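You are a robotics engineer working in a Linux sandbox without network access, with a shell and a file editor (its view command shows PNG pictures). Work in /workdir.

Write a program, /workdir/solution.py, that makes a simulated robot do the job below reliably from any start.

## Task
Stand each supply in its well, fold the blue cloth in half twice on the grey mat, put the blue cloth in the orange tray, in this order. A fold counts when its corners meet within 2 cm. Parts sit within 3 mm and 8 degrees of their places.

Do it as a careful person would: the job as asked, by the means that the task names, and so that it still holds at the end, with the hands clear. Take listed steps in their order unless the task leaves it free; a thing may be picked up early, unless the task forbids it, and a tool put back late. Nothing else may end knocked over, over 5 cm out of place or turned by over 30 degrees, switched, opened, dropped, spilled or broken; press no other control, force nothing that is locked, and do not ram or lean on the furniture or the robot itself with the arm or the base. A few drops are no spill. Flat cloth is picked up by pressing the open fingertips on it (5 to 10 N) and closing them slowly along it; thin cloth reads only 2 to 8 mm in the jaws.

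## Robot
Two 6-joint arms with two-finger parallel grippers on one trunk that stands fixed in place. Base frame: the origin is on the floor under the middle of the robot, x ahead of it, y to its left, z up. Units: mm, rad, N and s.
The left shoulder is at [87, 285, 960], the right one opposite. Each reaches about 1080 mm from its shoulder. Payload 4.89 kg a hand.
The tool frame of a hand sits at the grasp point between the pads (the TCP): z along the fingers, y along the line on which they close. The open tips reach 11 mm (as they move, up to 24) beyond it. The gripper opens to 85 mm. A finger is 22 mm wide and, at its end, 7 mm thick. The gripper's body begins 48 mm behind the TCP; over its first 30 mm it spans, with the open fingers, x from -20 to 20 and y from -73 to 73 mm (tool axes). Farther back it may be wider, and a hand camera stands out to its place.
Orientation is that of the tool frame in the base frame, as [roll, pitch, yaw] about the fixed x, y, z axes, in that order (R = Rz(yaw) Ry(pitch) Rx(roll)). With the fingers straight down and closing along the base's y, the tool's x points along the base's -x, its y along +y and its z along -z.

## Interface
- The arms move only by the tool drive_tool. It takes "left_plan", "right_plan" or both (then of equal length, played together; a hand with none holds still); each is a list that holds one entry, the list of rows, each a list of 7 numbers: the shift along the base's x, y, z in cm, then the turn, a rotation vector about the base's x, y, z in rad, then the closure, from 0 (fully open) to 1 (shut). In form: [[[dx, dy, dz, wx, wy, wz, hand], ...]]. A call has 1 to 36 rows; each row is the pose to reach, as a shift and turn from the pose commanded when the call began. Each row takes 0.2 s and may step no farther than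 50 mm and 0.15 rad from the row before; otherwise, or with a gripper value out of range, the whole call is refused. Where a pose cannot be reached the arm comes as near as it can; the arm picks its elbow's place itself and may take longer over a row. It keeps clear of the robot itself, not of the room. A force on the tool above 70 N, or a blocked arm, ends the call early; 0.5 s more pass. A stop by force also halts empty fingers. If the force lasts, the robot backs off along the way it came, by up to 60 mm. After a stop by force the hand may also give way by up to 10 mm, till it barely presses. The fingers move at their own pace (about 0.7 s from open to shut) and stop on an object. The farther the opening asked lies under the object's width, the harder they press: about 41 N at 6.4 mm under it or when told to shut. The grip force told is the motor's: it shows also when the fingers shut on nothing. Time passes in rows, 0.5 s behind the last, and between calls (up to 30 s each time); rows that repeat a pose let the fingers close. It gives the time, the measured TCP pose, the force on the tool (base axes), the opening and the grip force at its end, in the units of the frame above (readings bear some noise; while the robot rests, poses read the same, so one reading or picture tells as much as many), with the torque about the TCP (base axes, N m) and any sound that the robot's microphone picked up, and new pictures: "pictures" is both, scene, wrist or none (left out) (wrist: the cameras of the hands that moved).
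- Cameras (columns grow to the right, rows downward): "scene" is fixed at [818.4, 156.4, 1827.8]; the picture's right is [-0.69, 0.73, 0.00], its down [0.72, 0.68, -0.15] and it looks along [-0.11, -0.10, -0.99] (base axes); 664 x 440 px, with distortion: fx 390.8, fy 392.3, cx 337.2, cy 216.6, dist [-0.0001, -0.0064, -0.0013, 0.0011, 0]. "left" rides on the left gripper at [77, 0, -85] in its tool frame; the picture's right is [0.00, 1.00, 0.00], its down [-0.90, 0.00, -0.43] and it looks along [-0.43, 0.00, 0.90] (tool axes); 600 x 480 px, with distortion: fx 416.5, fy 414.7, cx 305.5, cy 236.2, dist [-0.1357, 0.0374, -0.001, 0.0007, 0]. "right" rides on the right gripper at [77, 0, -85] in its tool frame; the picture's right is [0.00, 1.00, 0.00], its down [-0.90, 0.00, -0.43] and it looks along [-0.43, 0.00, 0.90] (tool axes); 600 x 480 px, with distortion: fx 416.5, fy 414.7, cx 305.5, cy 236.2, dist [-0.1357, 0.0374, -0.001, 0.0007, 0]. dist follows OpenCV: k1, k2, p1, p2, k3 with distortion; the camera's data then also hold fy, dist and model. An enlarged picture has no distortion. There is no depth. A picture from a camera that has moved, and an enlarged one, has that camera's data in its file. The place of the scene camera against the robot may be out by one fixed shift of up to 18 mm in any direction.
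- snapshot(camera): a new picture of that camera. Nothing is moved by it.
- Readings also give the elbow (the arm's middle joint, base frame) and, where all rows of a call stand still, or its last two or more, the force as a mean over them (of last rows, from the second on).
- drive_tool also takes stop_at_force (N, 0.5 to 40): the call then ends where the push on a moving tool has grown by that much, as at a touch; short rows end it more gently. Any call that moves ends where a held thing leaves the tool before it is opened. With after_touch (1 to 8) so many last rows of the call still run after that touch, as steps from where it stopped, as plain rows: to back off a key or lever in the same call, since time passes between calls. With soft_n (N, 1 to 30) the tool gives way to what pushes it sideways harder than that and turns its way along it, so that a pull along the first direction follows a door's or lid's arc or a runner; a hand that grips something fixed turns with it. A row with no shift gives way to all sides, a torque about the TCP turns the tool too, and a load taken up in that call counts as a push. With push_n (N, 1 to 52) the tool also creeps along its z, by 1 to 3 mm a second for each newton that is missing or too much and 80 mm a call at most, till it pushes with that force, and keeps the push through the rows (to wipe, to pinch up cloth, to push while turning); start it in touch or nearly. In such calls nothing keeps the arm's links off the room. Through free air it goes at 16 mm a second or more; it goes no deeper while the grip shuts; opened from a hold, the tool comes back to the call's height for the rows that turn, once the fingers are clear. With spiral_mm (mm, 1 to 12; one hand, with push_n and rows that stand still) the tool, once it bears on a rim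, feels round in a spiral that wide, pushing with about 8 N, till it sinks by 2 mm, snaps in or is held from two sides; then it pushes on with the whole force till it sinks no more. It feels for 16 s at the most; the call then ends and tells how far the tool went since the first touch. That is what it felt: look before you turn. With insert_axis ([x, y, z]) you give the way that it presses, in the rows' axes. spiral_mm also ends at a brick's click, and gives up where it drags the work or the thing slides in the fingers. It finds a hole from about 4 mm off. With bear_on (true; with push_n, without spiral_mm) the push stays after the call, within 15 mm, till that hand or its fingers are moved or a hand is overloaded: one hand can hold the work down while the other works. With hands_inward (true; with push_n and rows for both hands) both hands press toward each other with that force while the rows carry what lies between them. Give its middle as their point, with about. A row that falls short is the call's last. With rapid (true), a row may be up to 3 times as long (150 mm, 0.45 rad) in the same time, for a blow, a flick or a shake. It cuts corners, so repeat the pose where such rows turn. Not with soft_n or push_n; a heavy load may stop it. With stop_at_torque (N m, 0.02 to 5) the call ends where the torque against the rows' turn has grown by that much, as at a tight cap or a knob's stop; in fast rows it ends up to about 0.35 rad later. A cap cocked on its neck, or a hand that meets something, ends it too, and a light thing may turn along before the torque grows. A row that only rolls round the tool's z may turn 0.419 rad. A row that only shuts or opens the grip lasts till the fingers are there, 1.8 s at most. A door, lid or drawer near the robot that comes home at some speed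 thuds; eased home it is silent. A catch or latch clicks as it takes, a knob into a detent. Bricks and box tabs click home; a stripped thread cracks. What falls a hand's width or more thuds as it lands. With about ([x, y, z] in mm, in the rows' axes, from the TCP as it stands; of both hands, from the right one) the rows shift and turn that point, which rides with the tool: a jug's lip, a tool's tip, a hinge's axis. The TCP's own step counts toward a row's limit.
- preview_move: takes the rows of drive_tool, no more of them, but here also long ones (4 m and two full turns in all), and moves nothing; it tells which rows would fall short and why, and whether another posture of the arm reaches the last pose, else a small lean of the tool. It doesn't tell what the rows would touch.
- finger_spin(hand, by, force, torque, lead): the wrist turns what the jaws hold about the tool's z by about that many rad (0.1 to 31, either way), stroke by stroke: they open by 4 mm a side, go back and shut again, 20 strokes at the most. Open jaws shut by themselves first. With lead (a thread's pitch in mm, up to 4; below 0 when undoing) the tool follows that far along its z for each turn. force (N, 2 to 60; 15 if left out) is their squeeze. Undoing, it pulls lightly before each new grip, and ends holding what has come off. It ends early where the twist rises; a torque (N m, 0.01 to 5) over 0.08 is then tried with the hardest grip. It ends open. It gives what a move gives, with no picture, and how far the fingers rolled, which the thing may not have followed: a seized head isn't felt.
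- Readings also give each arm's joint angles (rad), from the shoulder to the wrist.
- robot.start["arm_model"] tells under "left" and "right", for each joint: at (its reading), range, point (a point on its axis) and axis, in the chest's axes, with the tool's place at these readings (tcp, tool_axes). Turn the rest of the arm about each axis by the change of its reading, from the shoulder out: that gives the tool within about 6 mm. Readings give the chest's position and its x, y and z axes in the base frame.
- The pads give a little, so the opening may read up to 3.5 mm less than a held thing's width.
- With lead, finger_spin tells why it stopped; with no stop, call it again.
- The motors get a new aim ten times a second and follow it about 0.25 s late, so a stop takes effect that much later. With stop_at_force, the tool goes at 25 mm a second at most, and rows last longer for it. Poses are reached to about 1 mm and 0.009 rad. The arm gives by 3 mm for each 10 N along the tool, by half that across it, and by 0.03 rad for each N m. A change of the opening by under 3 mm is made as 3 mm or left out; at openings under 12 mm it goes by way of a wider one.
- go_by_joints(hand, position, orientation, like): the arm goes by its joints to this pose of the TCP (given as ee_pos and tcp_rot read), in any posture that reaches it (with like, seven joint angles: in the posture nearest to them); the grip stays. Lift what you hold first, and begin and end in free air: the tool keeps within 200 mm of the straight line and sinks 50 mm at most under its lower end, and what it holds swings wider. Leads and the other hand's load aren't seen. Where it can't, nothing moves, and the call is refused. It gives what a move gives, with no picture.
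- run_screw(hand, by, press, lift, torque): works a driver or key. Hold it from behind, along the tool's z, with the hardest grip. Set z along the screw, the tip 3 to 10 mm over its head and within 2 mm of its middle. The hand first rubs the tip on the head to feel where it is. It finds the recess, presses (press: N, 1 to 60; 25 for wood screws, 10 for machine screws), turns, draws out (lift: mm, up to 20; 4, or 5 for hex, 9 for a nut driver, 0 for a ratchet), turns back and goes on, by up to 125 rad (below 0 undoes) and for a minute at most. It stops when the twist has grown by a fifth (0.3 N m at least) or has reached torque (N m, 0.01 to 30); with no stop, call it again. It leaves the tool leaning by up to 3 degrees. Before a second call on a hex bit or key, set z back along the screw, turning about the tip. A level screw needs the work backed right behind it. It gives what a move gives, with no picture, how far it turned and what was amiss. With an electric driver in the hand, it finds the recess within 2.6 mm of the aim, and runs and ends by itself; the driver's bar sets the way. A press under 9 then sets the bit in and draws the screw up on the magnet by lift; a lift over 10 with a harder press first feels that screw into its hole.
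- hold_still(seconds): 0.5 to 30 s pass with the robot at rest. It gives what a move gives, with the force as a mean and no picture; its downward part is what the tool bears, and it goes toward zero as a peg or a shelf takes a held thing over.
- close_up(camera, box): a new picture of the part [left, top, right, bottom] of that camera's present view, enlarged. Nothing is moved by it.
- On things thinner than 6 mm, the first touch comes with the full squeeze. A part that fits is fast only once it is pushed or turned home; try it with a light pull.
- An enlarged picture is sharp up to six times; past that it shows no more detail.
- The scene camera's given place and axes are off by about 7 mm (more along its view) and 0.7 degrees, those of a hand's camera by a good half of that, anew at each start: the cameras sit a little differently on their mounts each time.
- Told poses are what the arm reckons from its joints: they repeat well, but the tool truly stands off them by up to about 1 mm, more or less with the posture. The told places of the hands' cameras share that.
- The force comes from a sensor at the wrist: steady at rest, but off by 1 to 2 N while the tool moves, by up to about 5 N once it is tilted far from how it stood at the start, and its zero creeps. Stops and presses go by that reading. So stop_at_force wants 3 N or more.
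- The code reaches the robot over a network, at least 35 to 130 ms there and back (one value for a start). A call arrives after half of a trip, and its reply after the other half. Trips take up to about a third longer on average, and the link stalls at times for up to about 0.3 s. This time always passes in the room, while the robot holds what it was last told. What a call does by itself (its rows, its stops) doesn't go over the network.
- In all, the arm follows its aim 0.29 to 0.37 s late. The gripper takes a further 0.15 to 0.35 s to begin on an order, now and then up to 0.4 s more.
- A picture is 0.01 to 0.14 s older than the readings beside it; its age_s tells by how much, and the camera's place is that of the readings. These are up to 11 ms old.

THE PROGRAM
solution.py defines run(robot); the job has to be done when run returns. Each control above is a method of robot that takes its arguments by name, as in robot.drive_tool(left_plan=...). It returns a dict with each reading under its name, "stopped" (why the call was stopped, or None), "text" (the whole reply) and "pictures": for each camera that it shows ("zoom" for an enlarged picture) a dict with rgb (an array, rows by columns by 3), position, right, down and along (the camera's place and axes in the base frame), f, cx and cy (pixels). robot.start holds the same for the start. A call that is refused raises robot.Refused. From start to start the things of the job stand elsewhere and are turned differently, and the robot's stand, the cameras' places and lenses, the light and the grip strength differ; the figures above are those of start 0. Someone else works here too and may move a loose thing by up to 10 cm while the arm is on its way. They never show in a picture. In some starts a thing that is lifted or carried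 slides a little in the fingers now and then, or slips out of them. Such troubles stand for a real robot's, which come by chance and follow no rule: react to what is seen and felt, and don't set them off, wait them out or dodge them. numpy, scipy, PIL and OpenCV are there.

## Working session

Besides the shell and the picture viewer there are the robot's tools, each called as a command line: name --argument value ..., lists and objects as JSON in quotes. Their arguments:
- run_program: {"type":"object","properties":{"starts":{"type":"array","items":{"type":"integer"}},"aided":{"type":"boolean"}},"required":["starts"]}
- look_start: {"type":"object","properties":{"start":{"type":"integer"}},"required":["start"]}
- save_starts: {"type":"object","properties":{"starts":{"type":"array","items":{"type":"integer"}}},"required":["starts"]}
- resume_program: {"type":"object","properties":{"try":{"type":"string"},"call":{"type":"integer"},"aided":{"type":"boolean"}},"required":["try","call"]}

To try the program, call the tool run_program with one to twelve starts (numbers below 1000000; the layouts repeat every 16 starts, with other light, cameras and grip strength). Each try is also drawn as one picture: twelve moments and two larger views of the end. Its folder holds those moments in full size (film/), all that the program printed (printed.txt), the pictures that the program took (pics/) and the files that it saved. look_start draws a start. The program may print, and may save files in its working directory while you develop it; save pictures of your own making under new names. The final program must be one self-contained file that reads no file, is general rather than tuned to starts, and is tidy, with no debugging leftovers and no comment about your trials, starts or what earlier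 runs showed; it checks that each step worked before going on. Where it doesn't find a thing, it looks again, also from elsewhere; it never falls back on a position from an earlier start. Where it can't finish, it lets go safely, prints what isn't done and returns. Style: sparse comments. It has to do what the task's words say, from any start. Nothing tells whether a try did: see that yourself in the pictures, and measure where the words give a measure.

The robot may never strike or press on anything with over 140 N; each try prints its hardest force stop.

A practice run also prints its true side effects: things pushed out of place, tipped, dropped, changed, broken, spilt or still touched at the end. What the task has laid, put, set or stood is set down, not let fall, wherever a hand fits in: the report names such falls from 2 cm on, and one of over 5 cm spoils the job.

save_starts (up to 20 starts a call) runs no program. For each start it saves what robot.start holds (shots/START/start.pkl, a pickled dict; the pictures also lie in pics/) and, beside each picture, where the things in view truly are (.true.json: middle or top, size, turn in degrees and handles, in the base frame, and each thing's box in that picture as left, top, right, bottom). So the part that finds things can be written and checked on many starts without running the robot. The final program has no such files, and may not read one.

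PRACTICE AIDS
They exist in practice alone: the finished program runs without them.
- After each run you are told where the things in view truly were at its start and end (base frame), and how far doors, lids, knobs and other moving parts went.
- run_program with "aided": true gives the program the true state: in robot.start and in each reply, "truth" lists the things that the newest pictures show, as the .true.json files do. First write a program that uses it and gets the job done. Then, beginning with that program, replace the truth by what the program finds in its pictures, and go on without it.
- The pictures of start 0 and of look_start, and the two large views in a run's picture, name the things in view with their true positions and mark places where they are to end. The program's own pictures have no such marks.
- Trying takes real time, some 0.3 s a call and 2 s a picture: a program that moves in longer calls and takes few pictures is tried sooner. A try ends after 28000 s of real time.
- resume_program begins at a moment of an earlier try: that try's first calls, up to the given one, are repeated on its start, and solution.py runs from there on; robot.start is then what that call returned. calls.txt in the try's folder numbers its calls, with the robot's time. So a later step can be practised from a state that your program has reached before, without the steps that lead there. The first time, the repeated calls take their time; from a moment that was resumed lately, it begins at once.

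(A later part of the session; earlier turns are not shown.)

```bash
cd /workdir && cat src/a_base.py src/b_plan.py
```

```text
"""Stands the supplies in their wells, folds the cloth twice on the mat and lays it in the tray.

A pose is six numbers: the point between the shut fingertips, the yaw (the hand camera sits behind
that direction) and the lean, a level vector toward which the fingers tip.
"""
from collections import namedtuple
from itertools import combinations, islice, permutations, product

import cv2
import numpy as np
from scipy import ndimage, optimize
from scipy.spatial.distance import cdist
from scipy.spatial.transform import Rotation as Rot

HANDS = ("left", "right")
OTHER = {"left": "right", "right": "left"}
FULL_OPENING = 85.0
TIP = 24.0
CAMERA_PLACE = np.array([77.0, 0.0, -85.0])
CAMERA_TILT = 0.445
CORNER_SIGNS = np.array([(1, 1), (-1, 1), (-1, -1), (1, -1)])


class Failure(Exception):
    pass


# ---------------------------------------------------------------- geometry

def norm(v):
    return float(np.linalg.norm(v))


def unit(v):
    return np.asarray(v, float) / max(norm(v), 1e-9)


def heading(v):
    return float(np.arctan2(v[1], v[0]))


def along(angle):
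    return np.array([np.cos(angle), np.sin(angle)])


def across(v):
    return np.array([-v[1], v[0]])


def turned(v, angle):
    return v[0] * along(angle) + v[1] * across(along(angle))


def wrap(angle, period=2 * np.pi):
    return (angle + period / 2) % period - period / 2


def at(xy, z):
    xy = np.asarray(xy, float)
    return np.concatenate([xy[..., :2], np.broadcast_to(z, xy.shape[:-1])[..., None]], -1)


def make_pose(point, yaw, lean=(0.0, 0.0)):
    return np.array([*point, yaw, *lean], float)


def shifted(pose, shift):
    return pose + np.r_[shift, np.zeros(6 - len(shift))]


def raised(pose, height):
    return shifted(pose, [0.0, 0.0, height])


def tool_frame(pose):
    """TCP and tool axes of a pose."""
    lean = cv2.Rodrigues(np.array([pose[5], -pose[4], 0.0]))[0]
    c, s = along(pose[3])
    axes = lean @ np.array([[-c, -s, 0.0], [-s, c, 0.0], [0.0, 0.0, -1.0]])
    return pose[:3] - TIP * axes[:, 2], axes


def pose_of(point, axes):
    lean = unit(axes[:2, 2]) * np.arctan2(norm(axes[:2, 2]), -axes[2, 2])
    return make_pose(point, heading(Rot.from_rotvec([-lean[1], lean[0], 0.0]).apply(-axes[:, 0])), lean)


def tip_retreat(opening):
    """How far the opened fingertips stand behind the shut ones."""
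    return 57.15 - np.sqrt(57.15 ** 2 - (opening / 2 - 5.9) ** 2)


class View:
    """One picture with its camera; error is the shift and turn of the camera on its mount."""

    def __init__(self, picture, camera, error=np.zeros(6)):
        self.picture, self.camera = picture, camera
        self.rgb = np.ascontiguousarray(picture["rgb"])
        axes = np.array([picture[k] for k in ("right", "down", "along")], float)
        self.pos = np.array(picture["position"], float) + error[:3] @ axes
        self.axes = cv2.Rodrigues(np.array(error[3:], float))[0] @ axes
        self.f = np.array([picture["f"], picture.get("fy", picture["f"])], float)
        self.c = np.array([picture["cx"], picture["cy"]], float)
        self.dist = np.array(picture.get("dist", np.zeros(5)), float)
        self.size = np.array(self.rgb.shape[1::-1])

    def project(self, points):
        q = (np.asarray(points, float) - self.pos) @ self.axes.T
        depth = np.maximum(q[..., 2], 1.0)
        x, y = q[..., 0] / depth, q[..., 1] / depth
        k1, k2, p1, p2, k3 = self.dist
        r = np.minimum(x * x + y * y, 1.5)
        gain = 1 + r * (k1 + r * (k2 + r * k3))
        u = x * gain + 2 * p1 * x * y + p2 * (r + 2 * x * x)
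        v = y * gain + 2 * p2 * x * y + p1 * (r + 2 * y * y)
        return np.stack([u, v], -1) * self.f + self.c

    def rays(self, pixels):
        pixels = np.asarray(pixels, float)
        flat = ((pixels - self.c) / self.f).reshape(-1, 1, 2)
        if self.dist.any():
            flat = cv2.undistortPoints(flat, np.eye(3), self.dist)
        rays = np.c_[flat[:, 0], np.ones(len(flat))] @ self.axes
        return rays.reshape(pixels.shape[:-1] + (3,))

    def on_level(self, pixels, z):
        rays = self.rays(pixels)
        return (self.pos + rays * ((z - self.pos[2]) / rays[..., 2:]))[..., :2]

    def shows(self, points, margin=3):
        pixels = self.project(points)
        return ((pixels >= margin) & (pixels < self.size - margin)).all(-1)

    def sample(self, points, image=None):
        """The picture at a two-dimensional array of points; zero outside it."""
        pixels = np.clip(self.project(points), -9, 9999).astype(np.float32)
        image = (self.rgb if image is None else image).astype(np.float32)
        return cv2.remap(image, pixels[..., 0], pixels[..., 1], cv2.INTER_LINEAR)


class Grid:
    """A square map of a level plane."""

    def __init__(self, centre, half, step, angle=0.0):
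        self.step = step
        self.axes = np.array([along(angle), across(along(angle))])
        self.origin = np.asarray(centre, float)[:2] - half * self.axes.sum(0)
        count = int(2 * half / step) + 1
        self.points = self.place(np.stack(np.meshgrid(np.arange(count), np.arange(count)), -1))

    def place(self, cells):
        return self.origin + np.asarray(cells, float) * self.step @ self.axes

    def cell(self, xy):
        return (np.asarray(xy, float)[..., :2] - self.origin) @ self.axes.T / self.step


# ---------------------------------------------------------------- the robot

class Arm:
    """What one arm can reach, and the room that it takes."""

    def __init__(self, start, hand):
        model = start["arm_model"][hand]
        point, axis, tcp = (np.array(model[k], float) for k in ("point", "axis", "tcp"))
        side = axis[1]
        self.base = np.array(start["chest position"]) + point[0] @ np.array(start["chest axes"])
        self.offset = (tcp - point[0]) @ side
        self.upper, self.fore = (norm(np.cross(point[j] - point[i], side)) for i, j in ((1, 3), (3, 4)))
        self.wrist = abs((point[6] - point[5]) @ axis[5])
        self.pitch_limit = model["range"][4][1]
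        self.tool = abs((tcp - point[5]) @ axis[6])

    def wrist_frame(self, pos, axes):
        z = axes[:, 2]
        centre = pos - self.tool * z - self.base
        turn = heading(centre) - np.arcsin(np.clip(self.offset / norm(centre[:2]), -1, 1))
        side = np.array([-np.sin(turn), np.cos(turn), 0.0])
        ahead = unit([-z[2] * side[1], z[2] * side[0], z[0] * side[1] - z[1] * side[0]])
        return centre - self.wrist * ahead - self.offset * side, side, ahead, turn

    def unwound(self, pose):
        """The same pose with its yaw inside the last joint's range."""
        turn = self.wrist_frame(*tool_frame(pose))[3]
        return make_pose(pose[:3], turn + wrap(pose[3] - turn), pose[4:])

    def spare(self, pose):
        """Margin to the arm's limits, about in mm."""
        pos, axes = tool_frame(pose)
        wrist, side, ahead, turn = self.wrist_frame(pos, axes)
        roll = np.arctan2(-axes[:, 1] @ ahead, -axes[:, 0] @ ahead)
        roll = pose[3] - turn + wrap(roll - pose[3] + turn)
        bend = (self.fore ** 2 + wrist @ wrist - self.upper ** 2) / (2 * self.fore * norm(wrist))
        pitch = (np.arctan2(wrist[:2] @ along(turn), wrist[2]) + np.arccos(np.clip(bend, -1, 1))
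                 + np.arctan2(ahead[2], ahead[:2] @ along(turn)))
        return min(self.upper + self.fore - norm(wrist), norm(wrist) - 200, 200 * (self.pitch_limit - pitch),
                   200 * (2.95 - abs(roll)), 500 * (0.92 - abs(axes[:, 2] @ side)))

    def balls(self, pose):
        """Rows of centre and radius; the last nine are the fingers."""
        pos, axes = tool_frame(pose)
        wrist, side, ahead, _ = self.wrist_frame(pos, axes)
        far = min(norm(wrist), self.upper + self.fore - 1)
        out = (self.upper ** 2 - self.fore ** 2 + far ** 2) / (2 * far)
        w = unit(wrist)
        over = np.array([-w[2] * side[1], w[2] * side[0], w[0] * side[1] - w[1] * side[0]])
        elbow = w * out + over * np.sqrt(max(self.upper ** 2 - out ** 2, 0))
        inward = self.offset * side
        arm = np.array([(inward, elbow + inward), (elbow - 0.3 * inward, elbow + 1.27 * inward), (elbow, wrist),
                        (wrist - 0.15 * inward, wrist + inward),
                        (wrist + inward - 20 * ahead, wrist + inward + self.wrist * ahead)]) + self.base
        hand = np.array([((0, 0, -self.tool - 20), (0, 0, -85)), ((-45, 0, -130), (85, 0, -100)),
                         ((0, -45, -65), (0, 45, -65)), ((0, 0, -50), (0, 0, 5))]) @ axes.T + pos
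        ends = np.vstack([arm, hand])
        part = np.linspace(0, 1, 9)[:, None]
        centres = ends[:, :1] * (1 - part) + ends[:, 1:] * part
        return np.c_[centres.reshape(-1, 3), np.repeat([62, 64, 46, 48, 48, 48, 30, 26, 20], 9)]


def gap(one, other):
    return float((cdist(one[:, :3], other[:, :3]) - one[:, 3:] - other[:, 3]).min(initial=np.inf))


class Body:
    """Motion in absolute poses, readings and pictures."""

    def __init__(self, robot):
        self.robot = robot
        self.state = robot.start
        self.arm = {h: Arm(robot.start, h) for h in HANDS}
        self.aim = {h: self.pose(h) for h in HANDS}
        self.opening = {h: min(self.width(h), FULL_OPENING) for h in HANDS}
        self.error = {camera: np.zeros(6) for camera in HANDS + ("scene",)}

    def pose(self, hand):
        axes = Rot.from_euler("xyz", self.state[hand + "_tcp_rot"]).as_matrix()
        return self.arm[hand].unwound(pose_of(np.array(self.state[hand + "_ee_pos"]) + TIP * axes[:, 2], axes))

    def width(self, hand):
        return self.state[hand + "_gripper_width"]

    def force(self, hand):
        return np.array(self.state[hand + "_ft_force"], float)

    def play(self, poses, openings, **options):
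        """Runs one row for each pose and opening; tells why it stopped early, if it did."""
        count = len(next(iter(poses.values())))
        for first in range(0, count, 36):
            last = min(first + 36, count)
            call = dict(options)
            for hand in poses:
                pos, axes = tool_frame(self.aim[hand])
                rows = []
                for pose, opening in zip(poses[hand][first:last], openings[hand][first:last]):
                    to, to_axes = tool_frame(pose)
                    row = (*(to - pos) / 10, *Rot.from_matrix(to_axes @ axes.T).as_rotvec(),
                           np.clip(1 - opening / FULL_OPENING, 0, 1))
                    rows.append([float(v) for v in row])
                call[hand + "_plan"] = [rows]
            self.state = self.robot.drive_tool(**call)
            stopped = self.state["stopped"] or ("out of reach" if "out of reach" in self.state["text"] else None)
            for hand in poses:
                self.opening[hand] = openings[hand][last - 1]
                yielded = stopped or "push_n" in options or "soft_n" in options
                self.aim[hand] = self.pose(hand) if yielded else poses[hand][last - 1]
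            if stopped:
                return stopped
        return None

    def follow(self, *frames, speed=220.0, opening=None, dwell=0, **options):
        """Moves through frames, each a pose for the same one or two hands."""
        poses = {h: [self.aim[h]] for h in frames[0]}
        for frame in frames:
            steps = {h: frame[h] - poses[h][-1] for h in poses}
            seconds = max(max(norm(s[:3]) / speed, (abs(s[3]) + norm(s[4:])) / 0.68) for s in steps.values())
            count = max(1, int(np.ceil(5 * seconds)))
            for hand, step in steps.items():
                poses[hand] += [frame[hand] - step * k / count for k in reversed(range(count))]
        poses = {h: rows[1:] + rows[-1:] * dwell for h, rows in poses.items()}
        openings = {h: [self.opening[h] if opening is None else opening] * len(poses[h]) for h in poses}
        return self.play(poses, openings, **options)

    def trim(self, frame):
        """Takes out what a touch has left between the commanded and the true poses of free, resting hands."""
        off = {h: frame[h] for h in frame if norm((self.pose(h) - frame[h]) * [1, 1, 1, 80, 80, 80]) > 1.5}
        if off: note("TRIM", *[self.pose(h) - frame[h] for h in off])
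        self.aim.update({h: self.pose(h) for h in off})
        return off and self.follow(off, dwell=1)

    def move(self, hand, *poses, **options):
        return self.follow(*({hand: pose} for pose in poses), **options)

    def grip(self, hands, *openings, **options):
        return self.play({h: [self.aim[h]] * len(openings) for h in hands}, {h: openings for h in hands}, **options)

    def look(self, camera):
        return View(self.robot.snapshot(camera=camera)["pictures"][camera], camera, self.error[camera])

    def enlarge(self, view, points):
        """A close-up of the part of a camera's present view that holds the points."""
        pixels = view.project(points)
        low, high = pixels.min(0), pixels.max(0)
        half = view.size * np.clip(((high - low) / view.size).max(), 1 / 6, 1) / 2
        centre = np.clip((low + high) / 2, half, view.size - half)
        box = [int(round(v)) for v in (*(centre - half), *(centre + half))]
        picture = self.robot.close_up(camera=view.camera, box=box)["pictures"]["zoom"]
        return View(picture, view.camera, self.error[view.camera])


# ---------------------------------------------------------------- planning

# Where a hand is wanted, with the lean along and across its yaw that it would like. With level, the lean
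# across is kept. With a hold, it is the fingertips' lower edge that comes to the point.
Wish = namedtuple("Wish", "point yaw tilt level hold", defaults=((0.0, 0.0), False, None))
PAD_HALF_WIDTH = 10.0
TRUNK_CORNER = np.array([105.0, -160.0])
POSE_SCALE = np.array([1, 1, 1, 120, 250, 250])


class Planner:
    """Finds leans and ways that are in reach and keep clear of the table, the things and the other arm."""

    def __init__(self, body, table):
        self.body = body
        self.table = table
        self.front = np.zeros(3)
        self.things = np.zeros((0, 4))
        self.refused = {h: [] for h in HANDS}
        self.random = np.random.default_rng(0)

    def clear(self, hand, pose, spare=12.0):
        """The arm's balls if it can take the pose, else None."""
        arm = self.body.arm[hand]
        if arm.spare(pose) < spare or any(norm((pose - bad) * POSE_SCALE) < 70 for bad in self.refused[hand]):
            return None
        balls = arm.balls(pose)
        away = np.hypot(np.maximum(self.front[2] - balls[:, :2] @ self.front[:2], 0), np.maximum(balls[:, 2] - self.table, 0))
        trunk = np.linalg.norm(np.maximum((balls[:, :3] - arm.base)[:, ::2] - TRUNK_CORNER, 0), axis=1)
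        if (np.minimum(away, trunk) - balls[:, 3])[:-9].min() < 20:
            return None
        return balls if gap(balls, self.things) > 0 else None

    def choices(self, hand, wish, before):
        """Yields cost, pose and balls of the leans that the arm can take, cheapest first."""
        way = along(wish.yaw)
        more = np.array(list(product(np.arange(-7, 8) * 0.09, [0.0] if wish.level else np.arange(-5, 6) * 0.14)))
        leans = (more + wish.tilt) @ [way, across(way)]
        costs = more ** 2 @ [3.0, 1.0] + (0 if before is None else 0.3 * ((leans - before[4:]) ** 2).sum(1))
        for i in np.argsort(costs):
            pose, size = make_pose(wish.point, wish.yaw, leans[i]), norm(leans[i])
            if size > max(0.85, norm(wish.tilt) + 0.05):
                continue
            poses = [pose]
            if wish.hold:
                tilt = leans[i] @ way
                edge = np.clip(tilt / 0.2, -0.8, 0.8)
                pose = shifted(pose, PAD_HALF_WIDTH * at(edge * way + abs(edge) * wish.hold.deeper, abs(tilt)))
                poses = [pose, shifted(pose, -wish.hold.stroke)]
            balls = [self.clear(hand, p) for p in poses]
            if all(b is not None for b in balls):
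                yield costs[i], pose, np.vstack(balls)

    def frame(self, wishes, before=None):
        """The cheapest poses for the wishes, with their cost. A hand with no wish is drawn back."""
        sources = [self.choices(h, wishes[h], before and before[h]) if h in wishes
                   else iter([(0.0, None, self.body.arm[h].balls(self.drawn_back(h)))]) for h in HANDS]
        lists = [[], []]
        for count in (1, 14):
            for found, source in zip(lists, sources):
                found += islice(source, count)
                if not found:
                    return np.inf, None
            for pair in sorted(product(*lists), key=lambda pair: pair[0][0] + pair[1][0]):
                if gap(pair[0][2], pair[1][2]) > 14:
                    poses = {h: choice[1] for h, choice in zip(HANDS, pair) if h in wishes}
                    if before is None or self.passable(before, poses):
                        return pair[0][0] + pair[1][0], poses
        return np.inf, None

    def frames(self, steps, before=None, limit=np.inf):
        total, frames = 0.0, []
        for wishes in steps:
            cost, before = self.frame(wishes, before)
            total += cost
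            if total >= limit:
                return np.inf, None
            frames.append(before)
        return total, frames

    def passable(self, start, end, least=None):
        start, end = {**self.body.aim, **start}, {**self.body.aim, **end}
        count = int(max(norm((end[h] - start[h]) * POSE_SCALE) for h in HANDS) / 35) + 2
        least = least or min(6.0, gap(*(self.body.arm[h].balls(start[h]) for h in HANDS)))
        for part in np.arange(count, 0, -1) / count:
            balls = [self.clear(h, start[h] + (end[h] - start[h]) * part, 4.0) for h in HANDS]
            if any(b is None for b in balls) or gap(*balls) < least:
                return False
        return True

    def routes(self, start, goal):
        high = [{h: raised(f[h], max(0.0, self.table + 190 - f[h][2])) for h in goal} for f in (start, goal)]
        drawn = {h: self.drawn_back(h) for h in goal}
        yield from ([], high[1:], high[:1], high)
        for h, k in product(goal, repeat=2):
            yield [high[0], {**high[0], h: high[1][h]}, high[1]]
            yield [high[0], {**high[0], h: drawn[h]}, drawn, {**drawn, k: high[1][k]}, high[1]]
        yield from self.detours(start, goal)

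    def detours(self, start, goal):
        """Grows random ways from both ends till they can be joined."""
        trees = [[start]], [[goal]]
        for k in range(600):
            grown, other = trees[k % 2], trees[1 - k % 2]
            way = grown[self.random.integers(len(grown))]
            hand = self.random.choice(list(goal))
            step = (self.drawn_back(hand) - way[-1][hand]) * self.random.random(6) + self.random.normal(0, 50, 6) / POSE_SCALE
            node = {**way[-1], hand: way[-1][hand] + step * self.random.random()}
            if self.passable(way[-1], node) and self.clear(hand, raised(node[hand], -40)) is not None:
                grown.append(way + [node])
                rest = min(other, key=lambda rest: sum(norm((rest[-1][h] - node[h]) * POSE_SCALE) for h in goal))
                if self.passable(node, rest[-1]):
                    yield (grown[-1] + rest[::-1])[1:-1][::1 - 2 * (k % 2)]

    def travel(self, goal, opening=None):
        """Takes empty hands to the goal: straight if that is clear, else higher up or by a detour."""
        body = self.body
        if not self.passable(goal, goal, 6.0):
            return False
        for _ in range(3):
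            start = {h: body.aim[h] for h in goal}
            for route in self.routes(start, goal):
                if all(self.passable(a, b) for a, b in zip([start] + route, route + [goal])):
                    if not (body.follow(*route, goal, opening=opening, dwell=2) or body.trim(goal)):
                        return True
                    break
            note("TRAVEL TROUBLE", goal); rep(body, "TT")
            short = [h for h in goal if f"{h} hand out of reach" in body.state["text"]]
            for hand in goal:
                back = self.drawn_back(hand) - body.aim[hand]
                body.move(hand, shifted(body.aim[hand], [*50 * unit(back[:2]), 25, 0, *back[4:] * 0.15]))
        for hand in short:
            self.refused[hand] += [goal[hand]] * (norm(goal[hand] - self.drawn_back(hand)) > 150)
        return False

    def approach(self, frame, opening):
        """Brings the hands to the frame; a hand that has no part in it is drawn back."""
        return self.travel({h: frame[h] if h in frame else self.drawn_back(h) for h in HANDS}, opening)

    def drawn_back(self, hand):
        return make_pose(self.body.arm[hand].base + [430.0, 0.0, 80.0], 0.0)

    def park(self, hands=HANDS):
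        return self.travel({h: self.drawn_back(h) for h in hands})

    def camera_pose(self, hand, target, bearing, slant, distance, above=0.0):
        """A pose from which the hand camera sees the target, that angle above the picture's middle."""
        sight = at(along(bearing) * np.sin(slant), -np.cos(slant))
        pose = make_pose(np.zeros(3), bearing, along(bearing) * (slant + above - CAMERA_TILT))
        axes = tool_frame(pose)[1]
        pose[:3] = target - distance * sight - axes @ CAMERA_PLACE + TIP * axes[:, 2]
        return self.body.arm[hand].unwound(pose)
```

```bash
cd /workdir && sed -n 1,330p src/e_cloth.py
```

```text
# ---------------------------------------------------------------- handling the cloth

# Fingertips on the cloth: the point between them, the heading they close along, the heading that is to lie
# along the line of the hands, the stroke that leads to the point, and where a leaning hand goes in further.
Hold = namedtuple("Hold", "point axis way stroke deeper", defaults=(None, np.zeros(2), np.zeros(2)))

# The cloth ends as a rectangle of width and length that begins margin before the line of the hands.
# It is drawn over the mat by drag; with a span, the hands are first parted about that far, till it is taut.
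Job = namedtuple("Job", "width length margin drag span")
SPREAD = Job(SIDE, SIDE, 20.0, 30.0, 190.0)
DRAW_OUT = Job(130.0, 310.0, 15.0, 0.0, None)
Course = namedtuple("Course", "steps frames")
CORNER_INSET = 24.0
PINCH_OPENING = 48.0
PRESS_OPENING = 70.0
PAT_OPENING = 12.0
FLAT_OPENING = 75.0
FLAT_PITCHES = (0.15, 0.3, 0.45, 0.6)
SIDE_OVERHANG = 16.0
TIP_OVERHANG = 30.0
EDGE_GAP = 3.0
MOST_SPREADING_MOVES = 40
MOST_FOLDING_STEPS = 10
FOLD_INSET = 20.0
FOLD_SHORT = (1.0, 3.5)
# How much longer than its share of the sheet the two sides of a neat fold may measure together.
HALF_ALLOWANCE, QUARTER_ALLOWANCE, STOWED_ALLOWANCE = 30.0, 25.0, 20.0


def corner_hold(point, inward, inset, turn=np.pi / 2):
    """A hold across a corner; turn is the angle from the line of the hands to the corner's inward direction."""
    return Hold(point[:2] + inset * unit(inward), heading(inward) + np.pi / 2, heading(inward) - turn,
                deeper=unit(inward))


def flat_pose(point, way, pitch, splay, flip):
    """Jaws around a sheet that leaves them toward way, pitch below level; splay turns the fingers in its plane."""
    ahead, side = at(np.cos(pitch) * along(way), -np.sin(pitch)), at(across(along(way)), 0)
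    y, z = flip * np.cross(ahead, side), np.cos(splay) * ahead + np.sin(splay) * side
    return pose_of(point - PAD_HALF_WIDTH * abs(np.sin(splay)) * ahead, np.c_[np.cross(y, z), y, z])


def scooping(pose, opening):
    """A flat pose shifted so that the lower one of the opened fingertips stands straight under the shut ones."""
    _, closing, fingers = tool_frame(pose)[1].T
    return shifted(pose, 0.94 * (opening / 2 * np.sign(closing[2]) * closing + tip_retreat(opening) * fingers)[:2])


class FromAbove:
    """What the fingertips do on top of the cloth: pinch it up and lay it out, tug it, slide it."""

    def __init__(self, bench):
        self.bench, self.body, self.plan = bench, bench.body, bench.plan
        self.z = bench.z + 2

    def grasps(self, holds):
        """Ways for the hands to take the holds, as cost and poses in the holds' order, cheapest first."""
        found = []
        for order, flips in product(permutations(HANDS, len(holds)), product((1, -1), repeat=len(holds))):
            wishes = {}
            for hand, hold, flip in zip(order, holds, flips):
                pose = self.body.arm[hand].unwound(make_pose(at(hold.point, self.z), hold.axis + flip * np.pi / 2))
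                wishes[hand] = Wish(pose[:3], pose[3], level=True, hold=hold)
            cost, frame = self.plan.frame(wishes)
            if frame:
                found.append((cost, {h: frame[h] for h in order}))
        return sorted(found, key=lambda grasp: grasp[0])

    def places(self, job):
        """Cost, middle and direction of the spots on the mat where the cloth can lie."""
        found = []
        for turn, x, y in product(np.arange(8) * np.pi / 4, (-75, -45, -15, 20), (-35, 0, 35)):
            half = np.max([abs(turned([job.length / 2, sign * job.width / 2], turn)) for sign in (1, -1)], 0)
            centre, angle = self.bench.middle + turned([x, y], self.bench.angle), self.bench.angle + turn
            hem = [[*centre + turned([job.length / 2 + job.drag, side], angle), self.z + 40, 25]
                   for side in np.linspace(-0.5, 0.5, 7) * job.width]
            if (abs(np.array([x + 18, y])) + half < MAT_HALF + [12, 0]).all() and gap(np.array(hem), self.plan.things) > 0:
                found.append(((abs(x + 15) + abs(y)) / 400 + 0.02 * abs(wrap(turn)), centre, angle))
        return sorted(found, key=lambda place: place[0])

    def sweep(self, holds, grasp, job, centre, angle):
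        """Wishes that lift the holds, bring them over the spot and lay the cloth down behind them."""
        points = np.array([pose[:2] for pose in grasp.values()])
        middle, chord = points.mean(0), points[-1] - points[0]
        first = heading(chord) if len(holds) == 2 else holds[0].way
        turn = wrap(angle - np.pi / 2 - first)
        hang = job.length - 0.6 * job.margin
        line = centre - along(angle) * (job.length / 2 - job.margin)
        top = line + along(angle) * (hang + job.drag)

        def step(centre, part, apart, height, level=False):
            return {h: Wish(at(centre + sign * apart / 2 * along(first + part * turn), pose[2] + height),
                            pose[3] + part * (turn - wrap(hold.way - first)),
                            (pose[4:] @ along(pose[3]), 0.0), level)
                    for (h, pose), hold, sign in zip(grasp.items(), holds, (-1, 1))}

        close = np.clip(norm(chord) - 30, 95, job.span - 60) if job.span else norm(chord)
        span = job.span or close
        return [step(middle, 0, (close + norm(chord)) / 2, 50), step(middle, 0, close, hang),
                step((middle + top) / 2, 0.5, close, hang + 25), step(top, 1, close, hang + 25),
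                step(top, 1, span, hang + 25), step(top, 1, span, hang - 12 - 0.1 * job.drag),
                step((top + line) / 2, 1, span, hang * 0.42), step(line, 1, span, 7, True)]

    def course(self, holds, job):
        """The cheapest course from the holds to a spot on the mat."""
        least, best = np.inf, None
        grasps = self.grasps(holds)
        for (cost, centre, angle), (more, grasp) in product(self.places(job), grasps):
            steps = self.sweep(holds, grasp, job, centre, angle)
            limit = 2 * (least - cost - more)
            if limit > 0 and self.plan.frames(steps[-1:], None, limit)[1]:
                total, frames = self.plan.frames(steps, grasp, limit)
                if frames:
                    least, best = cost + more + total / 2 - 0.05, Course(steps, [grasp] + frames)
        note("plan", job[:2], least, *([(h, p.round(2)) for h, p in f.items()] for f in (best.frames if best else [])[::8]))
        return best

    def hover(self, frame, opening):
        """Brings the hands over the frame."""
        return any(self.plan.approach({h: raised(pose, height) for h, pose in frame.items()}, opening) for height in (70, 40))

    def touch(self, frame, opening):
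        """Sets the open fingertips on the cloth."""
        if not self.hover(frame, opening):
            return False
        self.body.follow({h: raised(pose, 3 - tip_retreat(opening)) for h, pose in frame.items()}, speed=90)
        return True

    def rise(self, hands):
        self.body.follow({h: raised(self.body.aim[h], 70) for h in hands}, speed=110)

    def held(self, hands):
        return all(self.body.width(h) > 0.8 for h in hands)

    def pinch(self, hands):
        """Presses the fingertips down and closes them slowly along the cloth."""
        body = self.body
        body.grip(hands, *[PINCH_OPENING] * 5, *np.arange(PINCH_OPENING, -1, -4), 0, push_n=8)
        rep(body, "pinch", hands)
        body.follow({h: raised(body.aim[h], 14) for h in hands}, speed=40, opening=0)
        rep(body, "lifted", hands)
        return self.held(hands)

    def stretch(self, course):
        """Parts the hands till the cloth is taut; gives the frames that lay it down at that span."""
        body, frame = self.body, course.frames[5]
        first, second = frame.values()
        ways = {h: sign * unit(second[:3] - first[:3]) for h, sign in zip(frame, (-1, 1))}
        wide = {h: shifted(frame[h], 20 * ways[h]) for h in frame}
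        body.follow(frame, *[wide] * self.plan.passable(frame, wide), speed=12, stop_at_force=3.5)
        rep(body, "taut", frame)
        extra = np.mean([(body.aim[h] - frame[h])[:3] @ ways[h] for h in frame]) - 3
        note("extra", extra)
        for level in (True, False):
            steps = [{h: wish._replace(point=wish.point + extra * ways[h], level=level and wish.level)
                      for h, wish in step.items()} for step in course.steps[5:]]
            frames = self.plan.frames(steps, {h: body.aim[h] for h in frame})[1]
            if frames:
                return frames
        note("NOREPLAN")
        return [{h: shifted(pose, np.clip(extra, -4, 0) * ways[h]) for h, pose in f.items()} for f in course.frames[6:]]

    def lay_out(self, course, job):
        body, frames = self.body, course.frames
        hands = list(frames[0])
        if not self.touch(frames[0], PINCH_OPENING):
            return
        if self.pinch(hands):
            if body.follow(*frames[1:5], speed=110, dwell=3):
                rep(body, "STOPPED", hands)
                self.plan.travel(frames[4])
            rep(body, "up", hands)
            frames = self.stretch(course) if job.span and self.held(hands) else frames[5:]
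            if body.follow(*frames, speed=90, dwell=1):
                rep(body, "STOPPED", hands)
                body.follow(frames[-1], speed=90)
            rep(body, "down", hands)
        body.grip(hands, 15, 30, 45, 60)
        self.rise(hands)

    def tug(self, ends, amount):
        """Presses on two points and draws them apart."""
        body, way = self.body, unit(ends[1] - ends[0])
        holds = [Hold(end + sign * amount / 2 * way, heading(way) + np.pi / 2, stroke=sign * amount / 2 * way)
                 for end, sign in zip(ends, (-1, 1))]
        for _, frame in self.grasps(holds)[:2]:
            strokes = {h: hold.stroke for h, hold in zip(frame, holds)}
            if self.touch({h: shifted(frame[h], -strokes[h]) for h in frame}, 30):
                body.grip(frame, *[30] * 4, push_n=4)
                body.follow({h: shifted(body.aim[h], strokes[h]) for h in frame}, speed=10, push_n=4, stop_at_force=6)
                rep(body, "tugged", frame)
                eased = {h: shifted(body.aim[h], at(-unit(strokes[h]), 2)) for h in frame}
                body.follow(eased, {h: raised(eased[h], 70) for h in frame}, speed=110)
                return True
        return False

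    def slide(self, holds, *stations):
        """Presses on the holds and takes their middle through stations of place and turn."""
        body, centre = self.body, np.mean([hold.point for hold in holds], 0)
        rows = np.array([[*centre, 0.0]] + [[*place, turn] for place, turn in stations])
        rows = np.vstack([np.linspace(a, b, 3 + int(abs(b[2] - a[2]) / 0.2))[1:] for a, b in zip(rows, rows[1:])])
        least, best = np.inf, None
        for cost, grasp in self.grasps(holds):
            steps = [{h: Wish(at(row[:2] + turned(hold.point - centre, row[2]), self.z), pose[3] + row[2], level=True, hold=hold)
                      for (h, pose), hold in zip(grasp.items(), holds)} for row in rows]
            more, frames = self.plan.frames(steps, grasp, least - cost)
            if frames:
                least, best = cost + more, [grasp] + frames
        note("shove", least, len(holds), stations)
        if best is None or not self.touch(best[0], PRESS_OPENING):
            return False
        body.grip(best[0], *[PRESS_OPENING] * 5, push_n=4)
        sunk = {h: body.aim[h][2] - pose[2] for h, pose in best[0].items()}
        body.follow(*({h: raised(frame[h], sunk[h]) for h in sunk} for frame in best[1:]), speed=50, dwell=1, push_n=4)
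        rep(body, "slid", sunk)
        self.rise(sunk)
        return True

    def pat(self, tip, inward, z):
        """Presses down the layers at a corner, coming over them from the inside."""
        body, inward = self.body, unit(inward)
        for axis in heading(inward) + np.array([0.5, 0.25, 0.75]) * np.pi:
            for _, frame in self.grasps([Hold(tip + 12 * inward, axis, stroke=-25 * inward)]):
                (hand, pose), = frame.items()
                pose = raised(pose, z - self.z)
                if self.hover({hand: shifted(pose, 25 * inward)}, PAT_OPENING):
                    body.move(hand, shifted(pose, at(25 * inward, 30)), raised(pose, 12), speed=70)
                    body.grip([hand], *[PAT_OPENING] * 8, push_n=8)
                    rep(body, "pat", [hand])
                    return self.rise([hand])


class FromTheEdge:
    """Takes what overhangs the table's edge between the flat fingers, which holds every layer in its place.

    A path is a cost and rows of point, way and pitch.
    """

    def __init__(self, bench):
        self.bench, self.body, self.plan = bench, bench.body, bench.plan
        self.z = bench.z + 2

    def before_edge(self, point, way):
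        return point - way * (self.bench.inland(point) + EDGE_GAP) / (way @ self.bench.forward)

    def fold_paths(self, near, far, pull, short):
        """Paths that draw the cloth nearer by pull and bring its overhanging point near just short of the point far."""
        way = unit(far - near)
        start = self.before_edge(far, way)
        chord = far + near - 2 * start - short * way
        arc = [at(start, self.z)] + [at(start - pull * self.bench.forward + part * chord, self.z + height) for part, height
                                     in ((0, 3 + pull / 4), (0.03, 28), (0.22, 72), (0.5, 85), (0.8, 62), (1, 16))]
        paths = []
        for first, last in product(FLAT_PITCHES, (2.2, 1.9, 1.6, 1.3, 1.0, 0.75)):
            pitches = np.minimum([first, first + pull / 150, first + 0.15 + pull / 150, 1.1, 1.65, 2.0, last], last)
            paths.append((first + (2.2 - last) / 2, [(point, heading(way), pitch) for point, pitch in zip(arc, pitches)]))
        return paths

    def carry_paths(self, tip, inward, tray, tray_angle):
        """Paths that lift the folded cloth by its overhanging tip and lay it along a diagonal of the tray."""
        start, way = self.before_edge(tip, inward), heading(inward)
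        hang = SIDE / np.sqrt(2) - norm(start - tip)
        paths = []
        for first, last, quarter in product(FLAT_PITCHES, (0.9, 1.2), range(4)):
            turn = wrap(tray_angle + (quarter + 0.5) * np.pi / 2 - way)
            end = tray - along(way + turn) * (hang - SIDE / np.sqrt(8))
            top = end + along(way + turn) * (hang + 5)
            if abs(turn) < 1.7:
                rows = [(start, 0, 0, first), (start + 5 * inward, 40, 0, first), (start + 70 * inward, hang + 45, 0, last),
                        (top, hang + 45, turn, last), (top, hang - 5, turn, last),
                        ((top + end) / 2, 0.6 * hang, turn, last), (end, 16, turn, last)]
                paths.append((first + last / 2 + abs(turn) / 5,
                              [(at(point, self.z + height), way + more, pitch) for point, height, more, pitch in rows]))
        return paths

    def ways(self, hand, paths):
        """Yields cost and poses of the paths that the hand can follow, with its way in and out, cheapest first."""
        options = product(paths, np.arange(-5, 6) * 0.22, (1, -1))
        for (cost, rows), splay, flip in sorted(options, key=lambda option: option[0][0] + option[1] ** 2):
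            poses = np.array([flat_pose(*row, splay, flip) for row in rows])
            poses[0] = self.body.arm[hand].unwound(poses[0])
            poses[:, 3] = np.unwrap(poses[:, 3])
            away, closing = unit((poses[-1] - poses[-2])[:2]), tool_frame(poses[-1])[1][:, 1]
            opened = shifted(poses[-1], 9 * at(closing[:2] * np.sign(closing[:2] @ away), abs(closing[2])))
            poses = [shifted(poses[0], -40 * along(rows[0][1])), *poses,
                     opened, shifted(opened, at(16 * away, 6)), shifted(opened, at(16 * away, 60))]
            if (all(self.plan.clear(hand, pose) is not None for pose in poses[:1] + poses[:0:-1])
                    and self.body.arm[hand].spare(scooping(poses[1], FLAT_OPENING)) > 4):
                yield cost + splay ** 2, poses

    def course(self, *path_lists):
        """Cost and frames of the best way to follow one path from each list."""
        drawn = {h: self.plan.drawn_back(h) for h in HANDS}
        found = []
        for hands in combinations(HANDS, len(path_lists)):
            lists = [[(cost, poses, [self.body.arm[h].balls(pose) for pose in poses[1:-3:2]])
                      for cost, poses in islice(self.ways(h, paths), 5 ** len(hands))] for h, paths in zip(hands, path_lists)]
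            for costs, poses, balls in (zip(*ways) for ways in product(*lists)):
                room = min(map(gap, *balls)) if len(hands) == 2 else np.inf
                if room > 8:
                    found.append((sum(costs) + max(40 - room, 0) / 25, [dict(zip(hands, row)) for row in zip(*poses)]))
        for cost, frames in sorted(found, key=lambda way: way[0])[:40]:
            if all(self.plan.passable({**drawn, **a}, {**drawn, **b}, 6.0) for a, b in zip(frames[:1] + frames, frames)):
                return cost, frames
        return np.inf, None

    def bite(self, course):
        """Shuts the fingers on the overhang and gives the course's frames; lets go again unless all hold it flat."""
        plans = (course()[1] for _ in range(3))
        frames = next((frames for frames in plans if frames and self.plan.approach(frames[0], FLAT_OPENING)), None)
        if frames is None:
            return None
        body, hands = self.body, list(frames[0])
        openings = np.r_[np.arange(FLAT_OPENING, 0, -5), 0, 0, 0]
        poses = {h: [scooping(pose, opening) for opening in openings] for h, pose in frames[1].items()}
        if not body.follow({h: poses[h][0] for h in hands}, speed=60):
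            rep(body, "at edge", hands)
            if body.play(poses, dict.fromkeys(hands, openings)):
                body.follow(frames[1], speed=20, opening=0, dwell=3)
        rep(body, "flat pinch", hands)
        if all(0.5 < body.width(h) < 9 for h in hands):
            return frames
        note("MISSED")
        body.grip(hands, 20, 40, FLAT_OPENING)
        body.follow(frames[0], speed=60)
        return None

    def carry(self, frames):
```

```bash
cd /workdir && sed -n 331,640p src/e_cloth.py
```

```text
        if self.body.follow(*frames, speed=70, dwell=1):
            rep(self.body, "STOPPED", frames[0])
            self.body.follow(frames[-1], speed=70, dwell=1)

    def lay(self, frames):
        """Follows the frames, of which the last three let go and withdraw."""
        body, hands = self.body, list(frames[0])
        self.carry(frames[:-3])
        rep(body, "laid", hands)
        body.grip(hands, 14, 14)
        body.follow(frames[-3], speed=15, opening=32)
        body.follow(*frames[-2:], speed=70)


class Cloth:
    """Spreads the cloth, folds it twice and puts it in the tray."""

    def __init__(self, bench):
        self.bench, self.body, self.plan = bench, bench.body, bench.plan
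        self.above, self.edge = FromAbove(bench), FromTheEdge(bench)
        self.z = self.above.z
        self.folds, self.open_side, self.fresh_starts = 0, np.zeros(2), 0

    def look(self):
        bench = self.bench
        bench.stand_back()
        near = bench.middle - 25 * bench.forward
        views = [self.body.enlarge(view, bench.square(near, (215, 230), self.z)) for view in bench.watch]
        sight = Sight(views, bench.white, near, self.z)
        seen(self, views, sight, near)
        return sight

    def moves(self, sight, shape):
        """Ways to open the cloth further, as promise, holds and job.

        Two neighbouring corners spread it. Drawn out by the middle of a hem, it tends to show two such corners.
        """
        outline, count = shape.outline, len(shape.outline)
        corners = [corner for corner in sight.corners(shape)[:5] if corner.quality > 0.12]
        note("corners", *[(c.point.round(), round(heading(c.inward), 2), round(c.quality, 2)) for c in corners])
        indices = [np.linalg.norm(outline - corner.point[:2], axis=1).argmin() for corner in corners]
        spots = [(0.06 * c.quality, i + 115 * sign, np.pi / 2) for c, i in zip(corners, indices) for sign in (1, -1)]
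        spots += [(0.06, i, self.plan.random.uniform(-np.pi, np.pi)) for i in self.plan.random.integers(count, size=3)]
        found = []
        for promise, i, turn in spots:
            before, point, after = outline[(i + np.array([-30, 0, 30])) % count]
            found.append((promise, [corner_hold(point, across(after - before), CORNER_INSET, turn)], DRAW_OUT))
        for (a, start), (b, end) in permutations(zip(corners, indices), 2):
            way = (end - start) % count
            if 115 < norm((b.point - a.point)[:2]) < SIDE + 14 and way < 380:
                holds = [corner_hold(c.point, c.inward, CORNER_INSET, k * np.pi / 4) for c, k in ((a, 1), (b, 3))]
                found.append((a.quality * b.quality / (1 + ((way - 240) / 70) ** 4), holds, SPREAD))
        return found

    def bring_in_reach(self, middle, holds, job):
        """Slides the cloth to where the hands can take the holds, and gives the holds' new points."""
        found = []
        for inland, aside, turn in product((150, 110), (0, 60, -60), np.arange(-6, 7) * 0.5):
            goal = self.bench.place(inland, aside)
            moved = [Hold(goal + turned(h.point - middle, turn), h.axis + turn, h.way + turn, deeper=turned(h.deeper, turn))
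                     for h in holds]
            if min(self.bench.inland(h.point) for h in moved) > 45:
                found += [(cost + abs(turn) / 8, goal, turn, moved) for cost, _ in self.above.grasps(moved)[:1]]
        for _, goal, turn, moved in sorted(found, key=lambda place: place[0])[:12]:
            if self.above.course(moved, job) and self.above.slide([Hold(middle, holds[0].axis + np.pi / 2)], (goal, turn)):
                return [h.point for h in moved]
        return []

    def open_further(self, sight, shape, tries, meant):
        """Makes one move. If it only slides the cloth nearer, it gives the points that are meant to be taken next."""
        def merit(move):
            promise, holds, _ = move
            again = len(holds) == len(meant) and cdist([h.point for h in holds], meant).min(1).max() < 25
            return promise * (1 + again) * np.exp(min(0.15 * tries, 0.7) * self.plan.random.normal())

        for promise, holds, job in sorted(self.moves(sight, shape), key=merit, reverse=True):
            course = min(self.bench.inland(h.point) for h in holds) > 30 and self.above.course(holds, job)
            if course:
                note("MOVE", promise, job[:2], [h.point.round() for h in holds])
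                self.above.lay_out(course, job)
                return []
            moved = self.bring_in_reach(shape.outline.mean(0), holds, job)
            if moved:
                return moved
        raise Failure("the cloth lies out of reach")

    def square_up(self, corners, slack):
        """Draws out the side or diagonal that falls short the most; False if none does."""
        sides = np.linalg.norm(corners - np.roll(corners, -1, 0), axis=1)
        diagonals = np.linalg.norm(corners[:2] - corners[2:], axis=1)
        needs = [(SIDE + 1 - side, i, (i + 1) % 4) for i, side in enumerate(sides)]
        needs += [(max(diagonals.mean(), (SIDE + 1) * np.sqrt(2)) - length, i, i + 2) for i, length in enumerate(diagonals)]
        inner = corners + 0.2 * (corners.mean(0) - corners)
        note("QUAD", sides.round(), diagonals.round())
        return any(need > 4 + slack and self.above.tug(inner[[i, j]], need + 3) for need, i, j in sorted(needs, reverse=True))

    def comb(self, middle, spot):
        """Lets a tucked spot hang over the table's edge, where it falls open, and draws the cloth back."""
        bench = self.bench
        turn = wrap(bench.angle - heading(middle - spot))
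        stations = [(bench.place(inland, 0), turn) for inland in (185, 50)]
        note("COMB")
        if not self.above.slide([Hold(middle, heading(middle - spot) + np.pi / 2)], *stations):
            return False
        for inland, axis in product((125, 90, 50), (np.pi / 2, 1.0, -1.0)):
            if self.above.slide([Hold(bench.place(inland, 0), bench.angle + axis)], (bench.place(inland + 140, 0), 0.0)):
                break
        return True

    def spread(self):
        """Opens the cloth till it lies flat and square, and gives its corners."""
        tugs, combs, lifts, meant, tugged = 0, 0, 0, [], False
        for _ in range(MOST_SPREADING_MOVES):
            sight = self.look()
            shape = sight.shape()
            share = area(shape.outline) / SIDE ** 2
            if share > 0.76 - 0.065 * max(min(lifts, 2) - tugs, 0):
                corners = quadrangle(shape)
                spots = np.vstack([corners, full_square(shape)])
                tucked = cdist(spots, shape.outline).min(1) - np.repeat([14, 24 if tugged else np.inf], 4)
                tucked += np.minimum(self.bench.inland(spots), 0)
                note("blunt", tucked.round(), share)
                if tucked.max() > 0 and share > 0.76 and combs < 2 and self.comb(corners.mean(0), spots[tucked.argmax()]):
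                    combs, tugged = combs + 1, False
                    continue
                if tugs < 6 and self.square_up(corners, tugs / 2):
                    tugs, tugged = tugs + 1, True
                    continue
                if share > 0.97 and tucked.max() <= 0:
                    return corners
            meant = self.open_further(sight, shape, lifts, meant)
            tugs, combs, lifts, tugged = 0, 0, lifts + 1, False
        raise Failure("the cloth could not be spread")

    def fold_course(self, corners, open_side):
        """The corners run anticlockwise from the near left one. If need be, a strip is led by its open side alone."""
        inset = FOLD_INSET * unit(corners[1] - corners[0])
        both = [corners[[0, 3]] + inset, corners[[1, 2]] - inset]
        alone = [corners[[1, 2]] - 2 * inset] if inset @ open_side > 0 else [corners[[0, 3]] + 2 * inset]
        for sides, pull in product([both] + [alone] * int(open_side.any()), (0, 35, 66)):
            cost, frames = self.edge.course(*(self.edge.fold_paths(*side, pull, FOLD_SHORT[self.folds]) for side in sides))
            if frames:
                return cost + pull / 50 + 3 * (sides is alone), frames
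        return np.inf, None

    def at_edge(self, corners, aside):
        """The turn and the new corners that let the first side overhang the table's edge."""
        points = corners - corners.mean(0)
        turn = wrap(self.bench.angle - np.pi / 2 - heading(points[1] - points[0]))
        points = np.array([turned(point, turn) for point in points])
        return turn, points + self.bench.place(-points[0] @ self.bench.forward - SIDE_OVERHANG, aside)

    def shove(self, corners, goal, turn):
        """Slides the flat cloth's middle to the goal; an open sheet with both hands if they can."""
        middle, sides = corners.mean(0), [corners[1] - corners[0], corners[2] - corners[1]]
        options = [[Hold(middle + sign * 0.35 * side, heading(side) + np.pi / 2) for sign in (1, -1)]
                   for side in sides if area(corners) > 0.75 * SIDE ** 2]
        return any(self.above.slide(holds, (goal, turn)) for holds in options + [[Hold(middle, heading(sides[1]))]])

    def fold(self, corners):
        """Slides one end over the table's edge and lays it on the other end."""
        bench = self.bench
        found, costs = [], {}
        for first, aside in product(range(4), (0, -55, 55, -110, 110)):
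            points = np.roll(corners, first, 0)
            turn, goal = self.at_edge(points, aside)
            if norm(points[2] - points[1]) > 0.9 * SIDE and abs(aside) + norm(points[1] - points[0]) / 2 < MAT_HALF[1] + 5:
                if aside not in costs:
                    costs[aside] = self.fold_course(goal, turned(self.open_side, turn))[0]
                found.append((costs[aside] + abs(turn) / 3 + norm((goal - points).mean(0)) / 400, points, aside))
        cost, corners, aside = min(found, key=lambda way: way[0])
        note("costs", costs)
        for tries in range(4):
            turn, goal = self.at_edge(corners, aside)
            if tries and abs(bench.inland(corners[:2]) + SIDE_OVERHANG).max() < 2.5 + tries:
                break
            if not self.shove(corners, goal.mean(0), turn):
                return False
            self.open_side = turned(self.open_side, turn)
            rel(self, "edge", bench.forward)
            corners = quadrangle(self.look().shape())
            corners = corners[cdist(goal, corners).argmin(1)]
            note("seen overhang", -bench.inland(corners[:2]))
            for near, far in ((0, 3), (1, 2)):
                corners[near] = corners[far] + unit(corners[near] - corners[far]) * norm(goal[near] - goal[far])
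            note("overhang", -bench.inland(corners[:2]), corners.round().ravel())
        frames = self.edge.bite(lambda: self.fold_course(corners, self.open_side))
        if frames is None:
            self.shove(corners, corners.mean(0) + 60 * bench.forward, 0.0)
            return False
        self.edge.lay(frames[2:])
        self.open_side = unit(self.open_side + bench.forward)
        return True

    def flatten(self, corners, z):
        middle = corners.mean(0)
        for corner in corners:
            if (corner - middle) @ self.open_side > 45:
                self.above.pat(corner, middle - corner, z)

    def tray(self):
        for withdraw in (self.plan.park, self.bench.stand_back, self.plan.park):
            withdraw()
            tray = find_tray(self.body.look("scene"), self.bench)
            if tray:
                return tray
        raise Failure("the tray was not found")

    def stow(self, corners):
        """Slides the open corner over the table's edge, lifts the cloth by it and lays it in the tray."""
        bench, middle, tray = self.bench, corners.mean(0), self.tray()
        inward = middle - corners[(corners @ self.open_side).argmax()]
        found = []
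        for swing, aside in product((0, -0.25, 0.25), (0, -45, 45, -90, 90)):
            way = turned(bench.forward, swing)
            tip = bench.place(0, aside) - TIP_OVERHANG * way
            goal, turn = tip + norm(inward) * way, wrap(heading(way) - heading(inward))
            cost = self.edge.course(self.edge.carry_paths(tip, way, *tray))[0]
            found.append((cost + abs(turn) / 6 + abs(swing) / 2 + norm(goal - middle) / 400, goal, turn, tip, way))
        for cost, goal, turn, tip, way in sorted(found, key=lambda way: way[0]):
            if cost < np.inf and self.above.slide([Hold(middle, heading(inward) + np.pi / 2)], (goal, turn)):
                break
        else:
            raise Failure("the tray is out of reach")
        self.open_side = -way
        rel(self, "edge", bench.forward)
        corners = quadrangle(self.look().shape())
        note("tip", tip, corners[(corners @ way).argmin()], way)
        frames = self.edge.bite(lambda: self.edge.course(self.edge.carry_paths(tip, way, *tray)))
        if frames is None:
            self.above.slide([Hold(goal, heading(way) + np.pi / 2)], (goal + 80 * bench.forward, 0.0))
            return False
        self.edge.carry(frames[2:5])
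        self.open_side = unit(next(iter(frames[-1].values()))[:2] - tray[0])
        shift = tray_shift(self.body.look("scene"), bench, *tray)
        note("tray shift", shift)
        self.edge.lay([{h: shifted(pose, shift) for h, pose in frame.items()} for frame in frames[4:]])
        return True

    def neat(self, shape, z, allowance):
        """Presses the open corners down and tells whether they meet: layers that lie askew make the outline grow."""
        bench, sides = self.bench, np.array([SIDE / self.folds, SIDE / 2])
        rel(self, f'F{self.folds}', self.bench.forward)
        if abs(shape.sides - sides).max() > 25 or shape.fill < 0.85:
            return False
        self.flatten(quadrangle(shape), z)
        rel(self, f'P{self.folds}', self.bench.forward)
        view = bench.look_down(at(shape.centre, z), 200 + 0.8 * sides[0], 0.12)
        view = self.body.enlarge(view, at(shape.centre + 1.25 * (shape.outline - shape.centre), z))
        keep({HALF_ALLOWANCE: 'f1', QUARTER_ALLOWANCE: 'f2'}.get(allowance, 'tray'), (vdump(self.body, [view]), bench.white, shape.centre, self.z, tcloth(self.body.robot.snapshot(camera='scene')), self.open_side))
        shape = Sight([view], bench.white, shape.centre, z + 2).shape()
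        excess = shape.sides - sides
        note("NEAT", self.folds, excess.round(1), round(shape.fill, 3))
        return excess.sum() < allowance + self.fresh_starts / 2 and excess.min() > -4 and shape.fill > 0.9

    def from_above(self, near):
        """The cloth's shape as the scene camera sees it with the arms drawn back."""
        self.plan.park()
        view = self.body.enlarge(self.bench.scene, self.bench.square(near, 330, self.z))
        return Sight([view], self.bench.white, near, self.z + 4).shape()

    def settled(self):
        """Tells whether the cloth lies folded in the tray; if not, it is brought back to the mat."""
        centre, angle = self.tray()
        halves = np.array([along(angle), across(along(angle))]) * TRAY_SIDE / 2
        shape = self.from_above((centre + self.bench.middle) / 2)
        if beyond(shape.outline, centre, halves).max() < -4 and self.neat(shape, self.z + 5, STOWED_ALLOWANCE):
            return True
        self.fetch(shape, lambda point: abs(beyond(point, centre, halves)))
        return False

    def fetch(self, shape, room):
        """Pinches the cloth up where there is room, near its open corner, and lays it on the mat."""
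        holds = [corner_hold(point, shape.outline.mean(0) - point, 34) for point in shape.outline[::12]]
        holds.sort(key=lambda hold: -10 * min(room(hold.point), 40) - hold.point @ self.open_side)
        course = next(filter(None, (self.above.course([hold], DRAW_OUT) for hold in holds)), None)
        if course:
            self.above.lay_out(course, DRAW_OUT)

    def fold_and_stow(self):
        """Goes on from what each step has left; a fold that is not neat is spread out again."""
        for _ in range(MOST_FOLDING_STEPS):
            shape = self.folds and self.look().shape()
            if shape and self.neat(shape, self.z + 3 * (self.folds - 1), (HALF_ALLOWANCE, QUARTER_ALLOWANCE)[self.folds - 1]):
                corners = quadrangle(shape)
            else:
                self.folds, self.open_side = 0, np.zeros(2)
                self.fresh_starts += 1
                corners = self.spread()
            if self.folds < 2:
                self.folds += self.fold(corners)
            elif self.stow(corners):
                if self.settled():
                    return
                self.folds = 0
        raise Failure("the folds did not come out neat")
```

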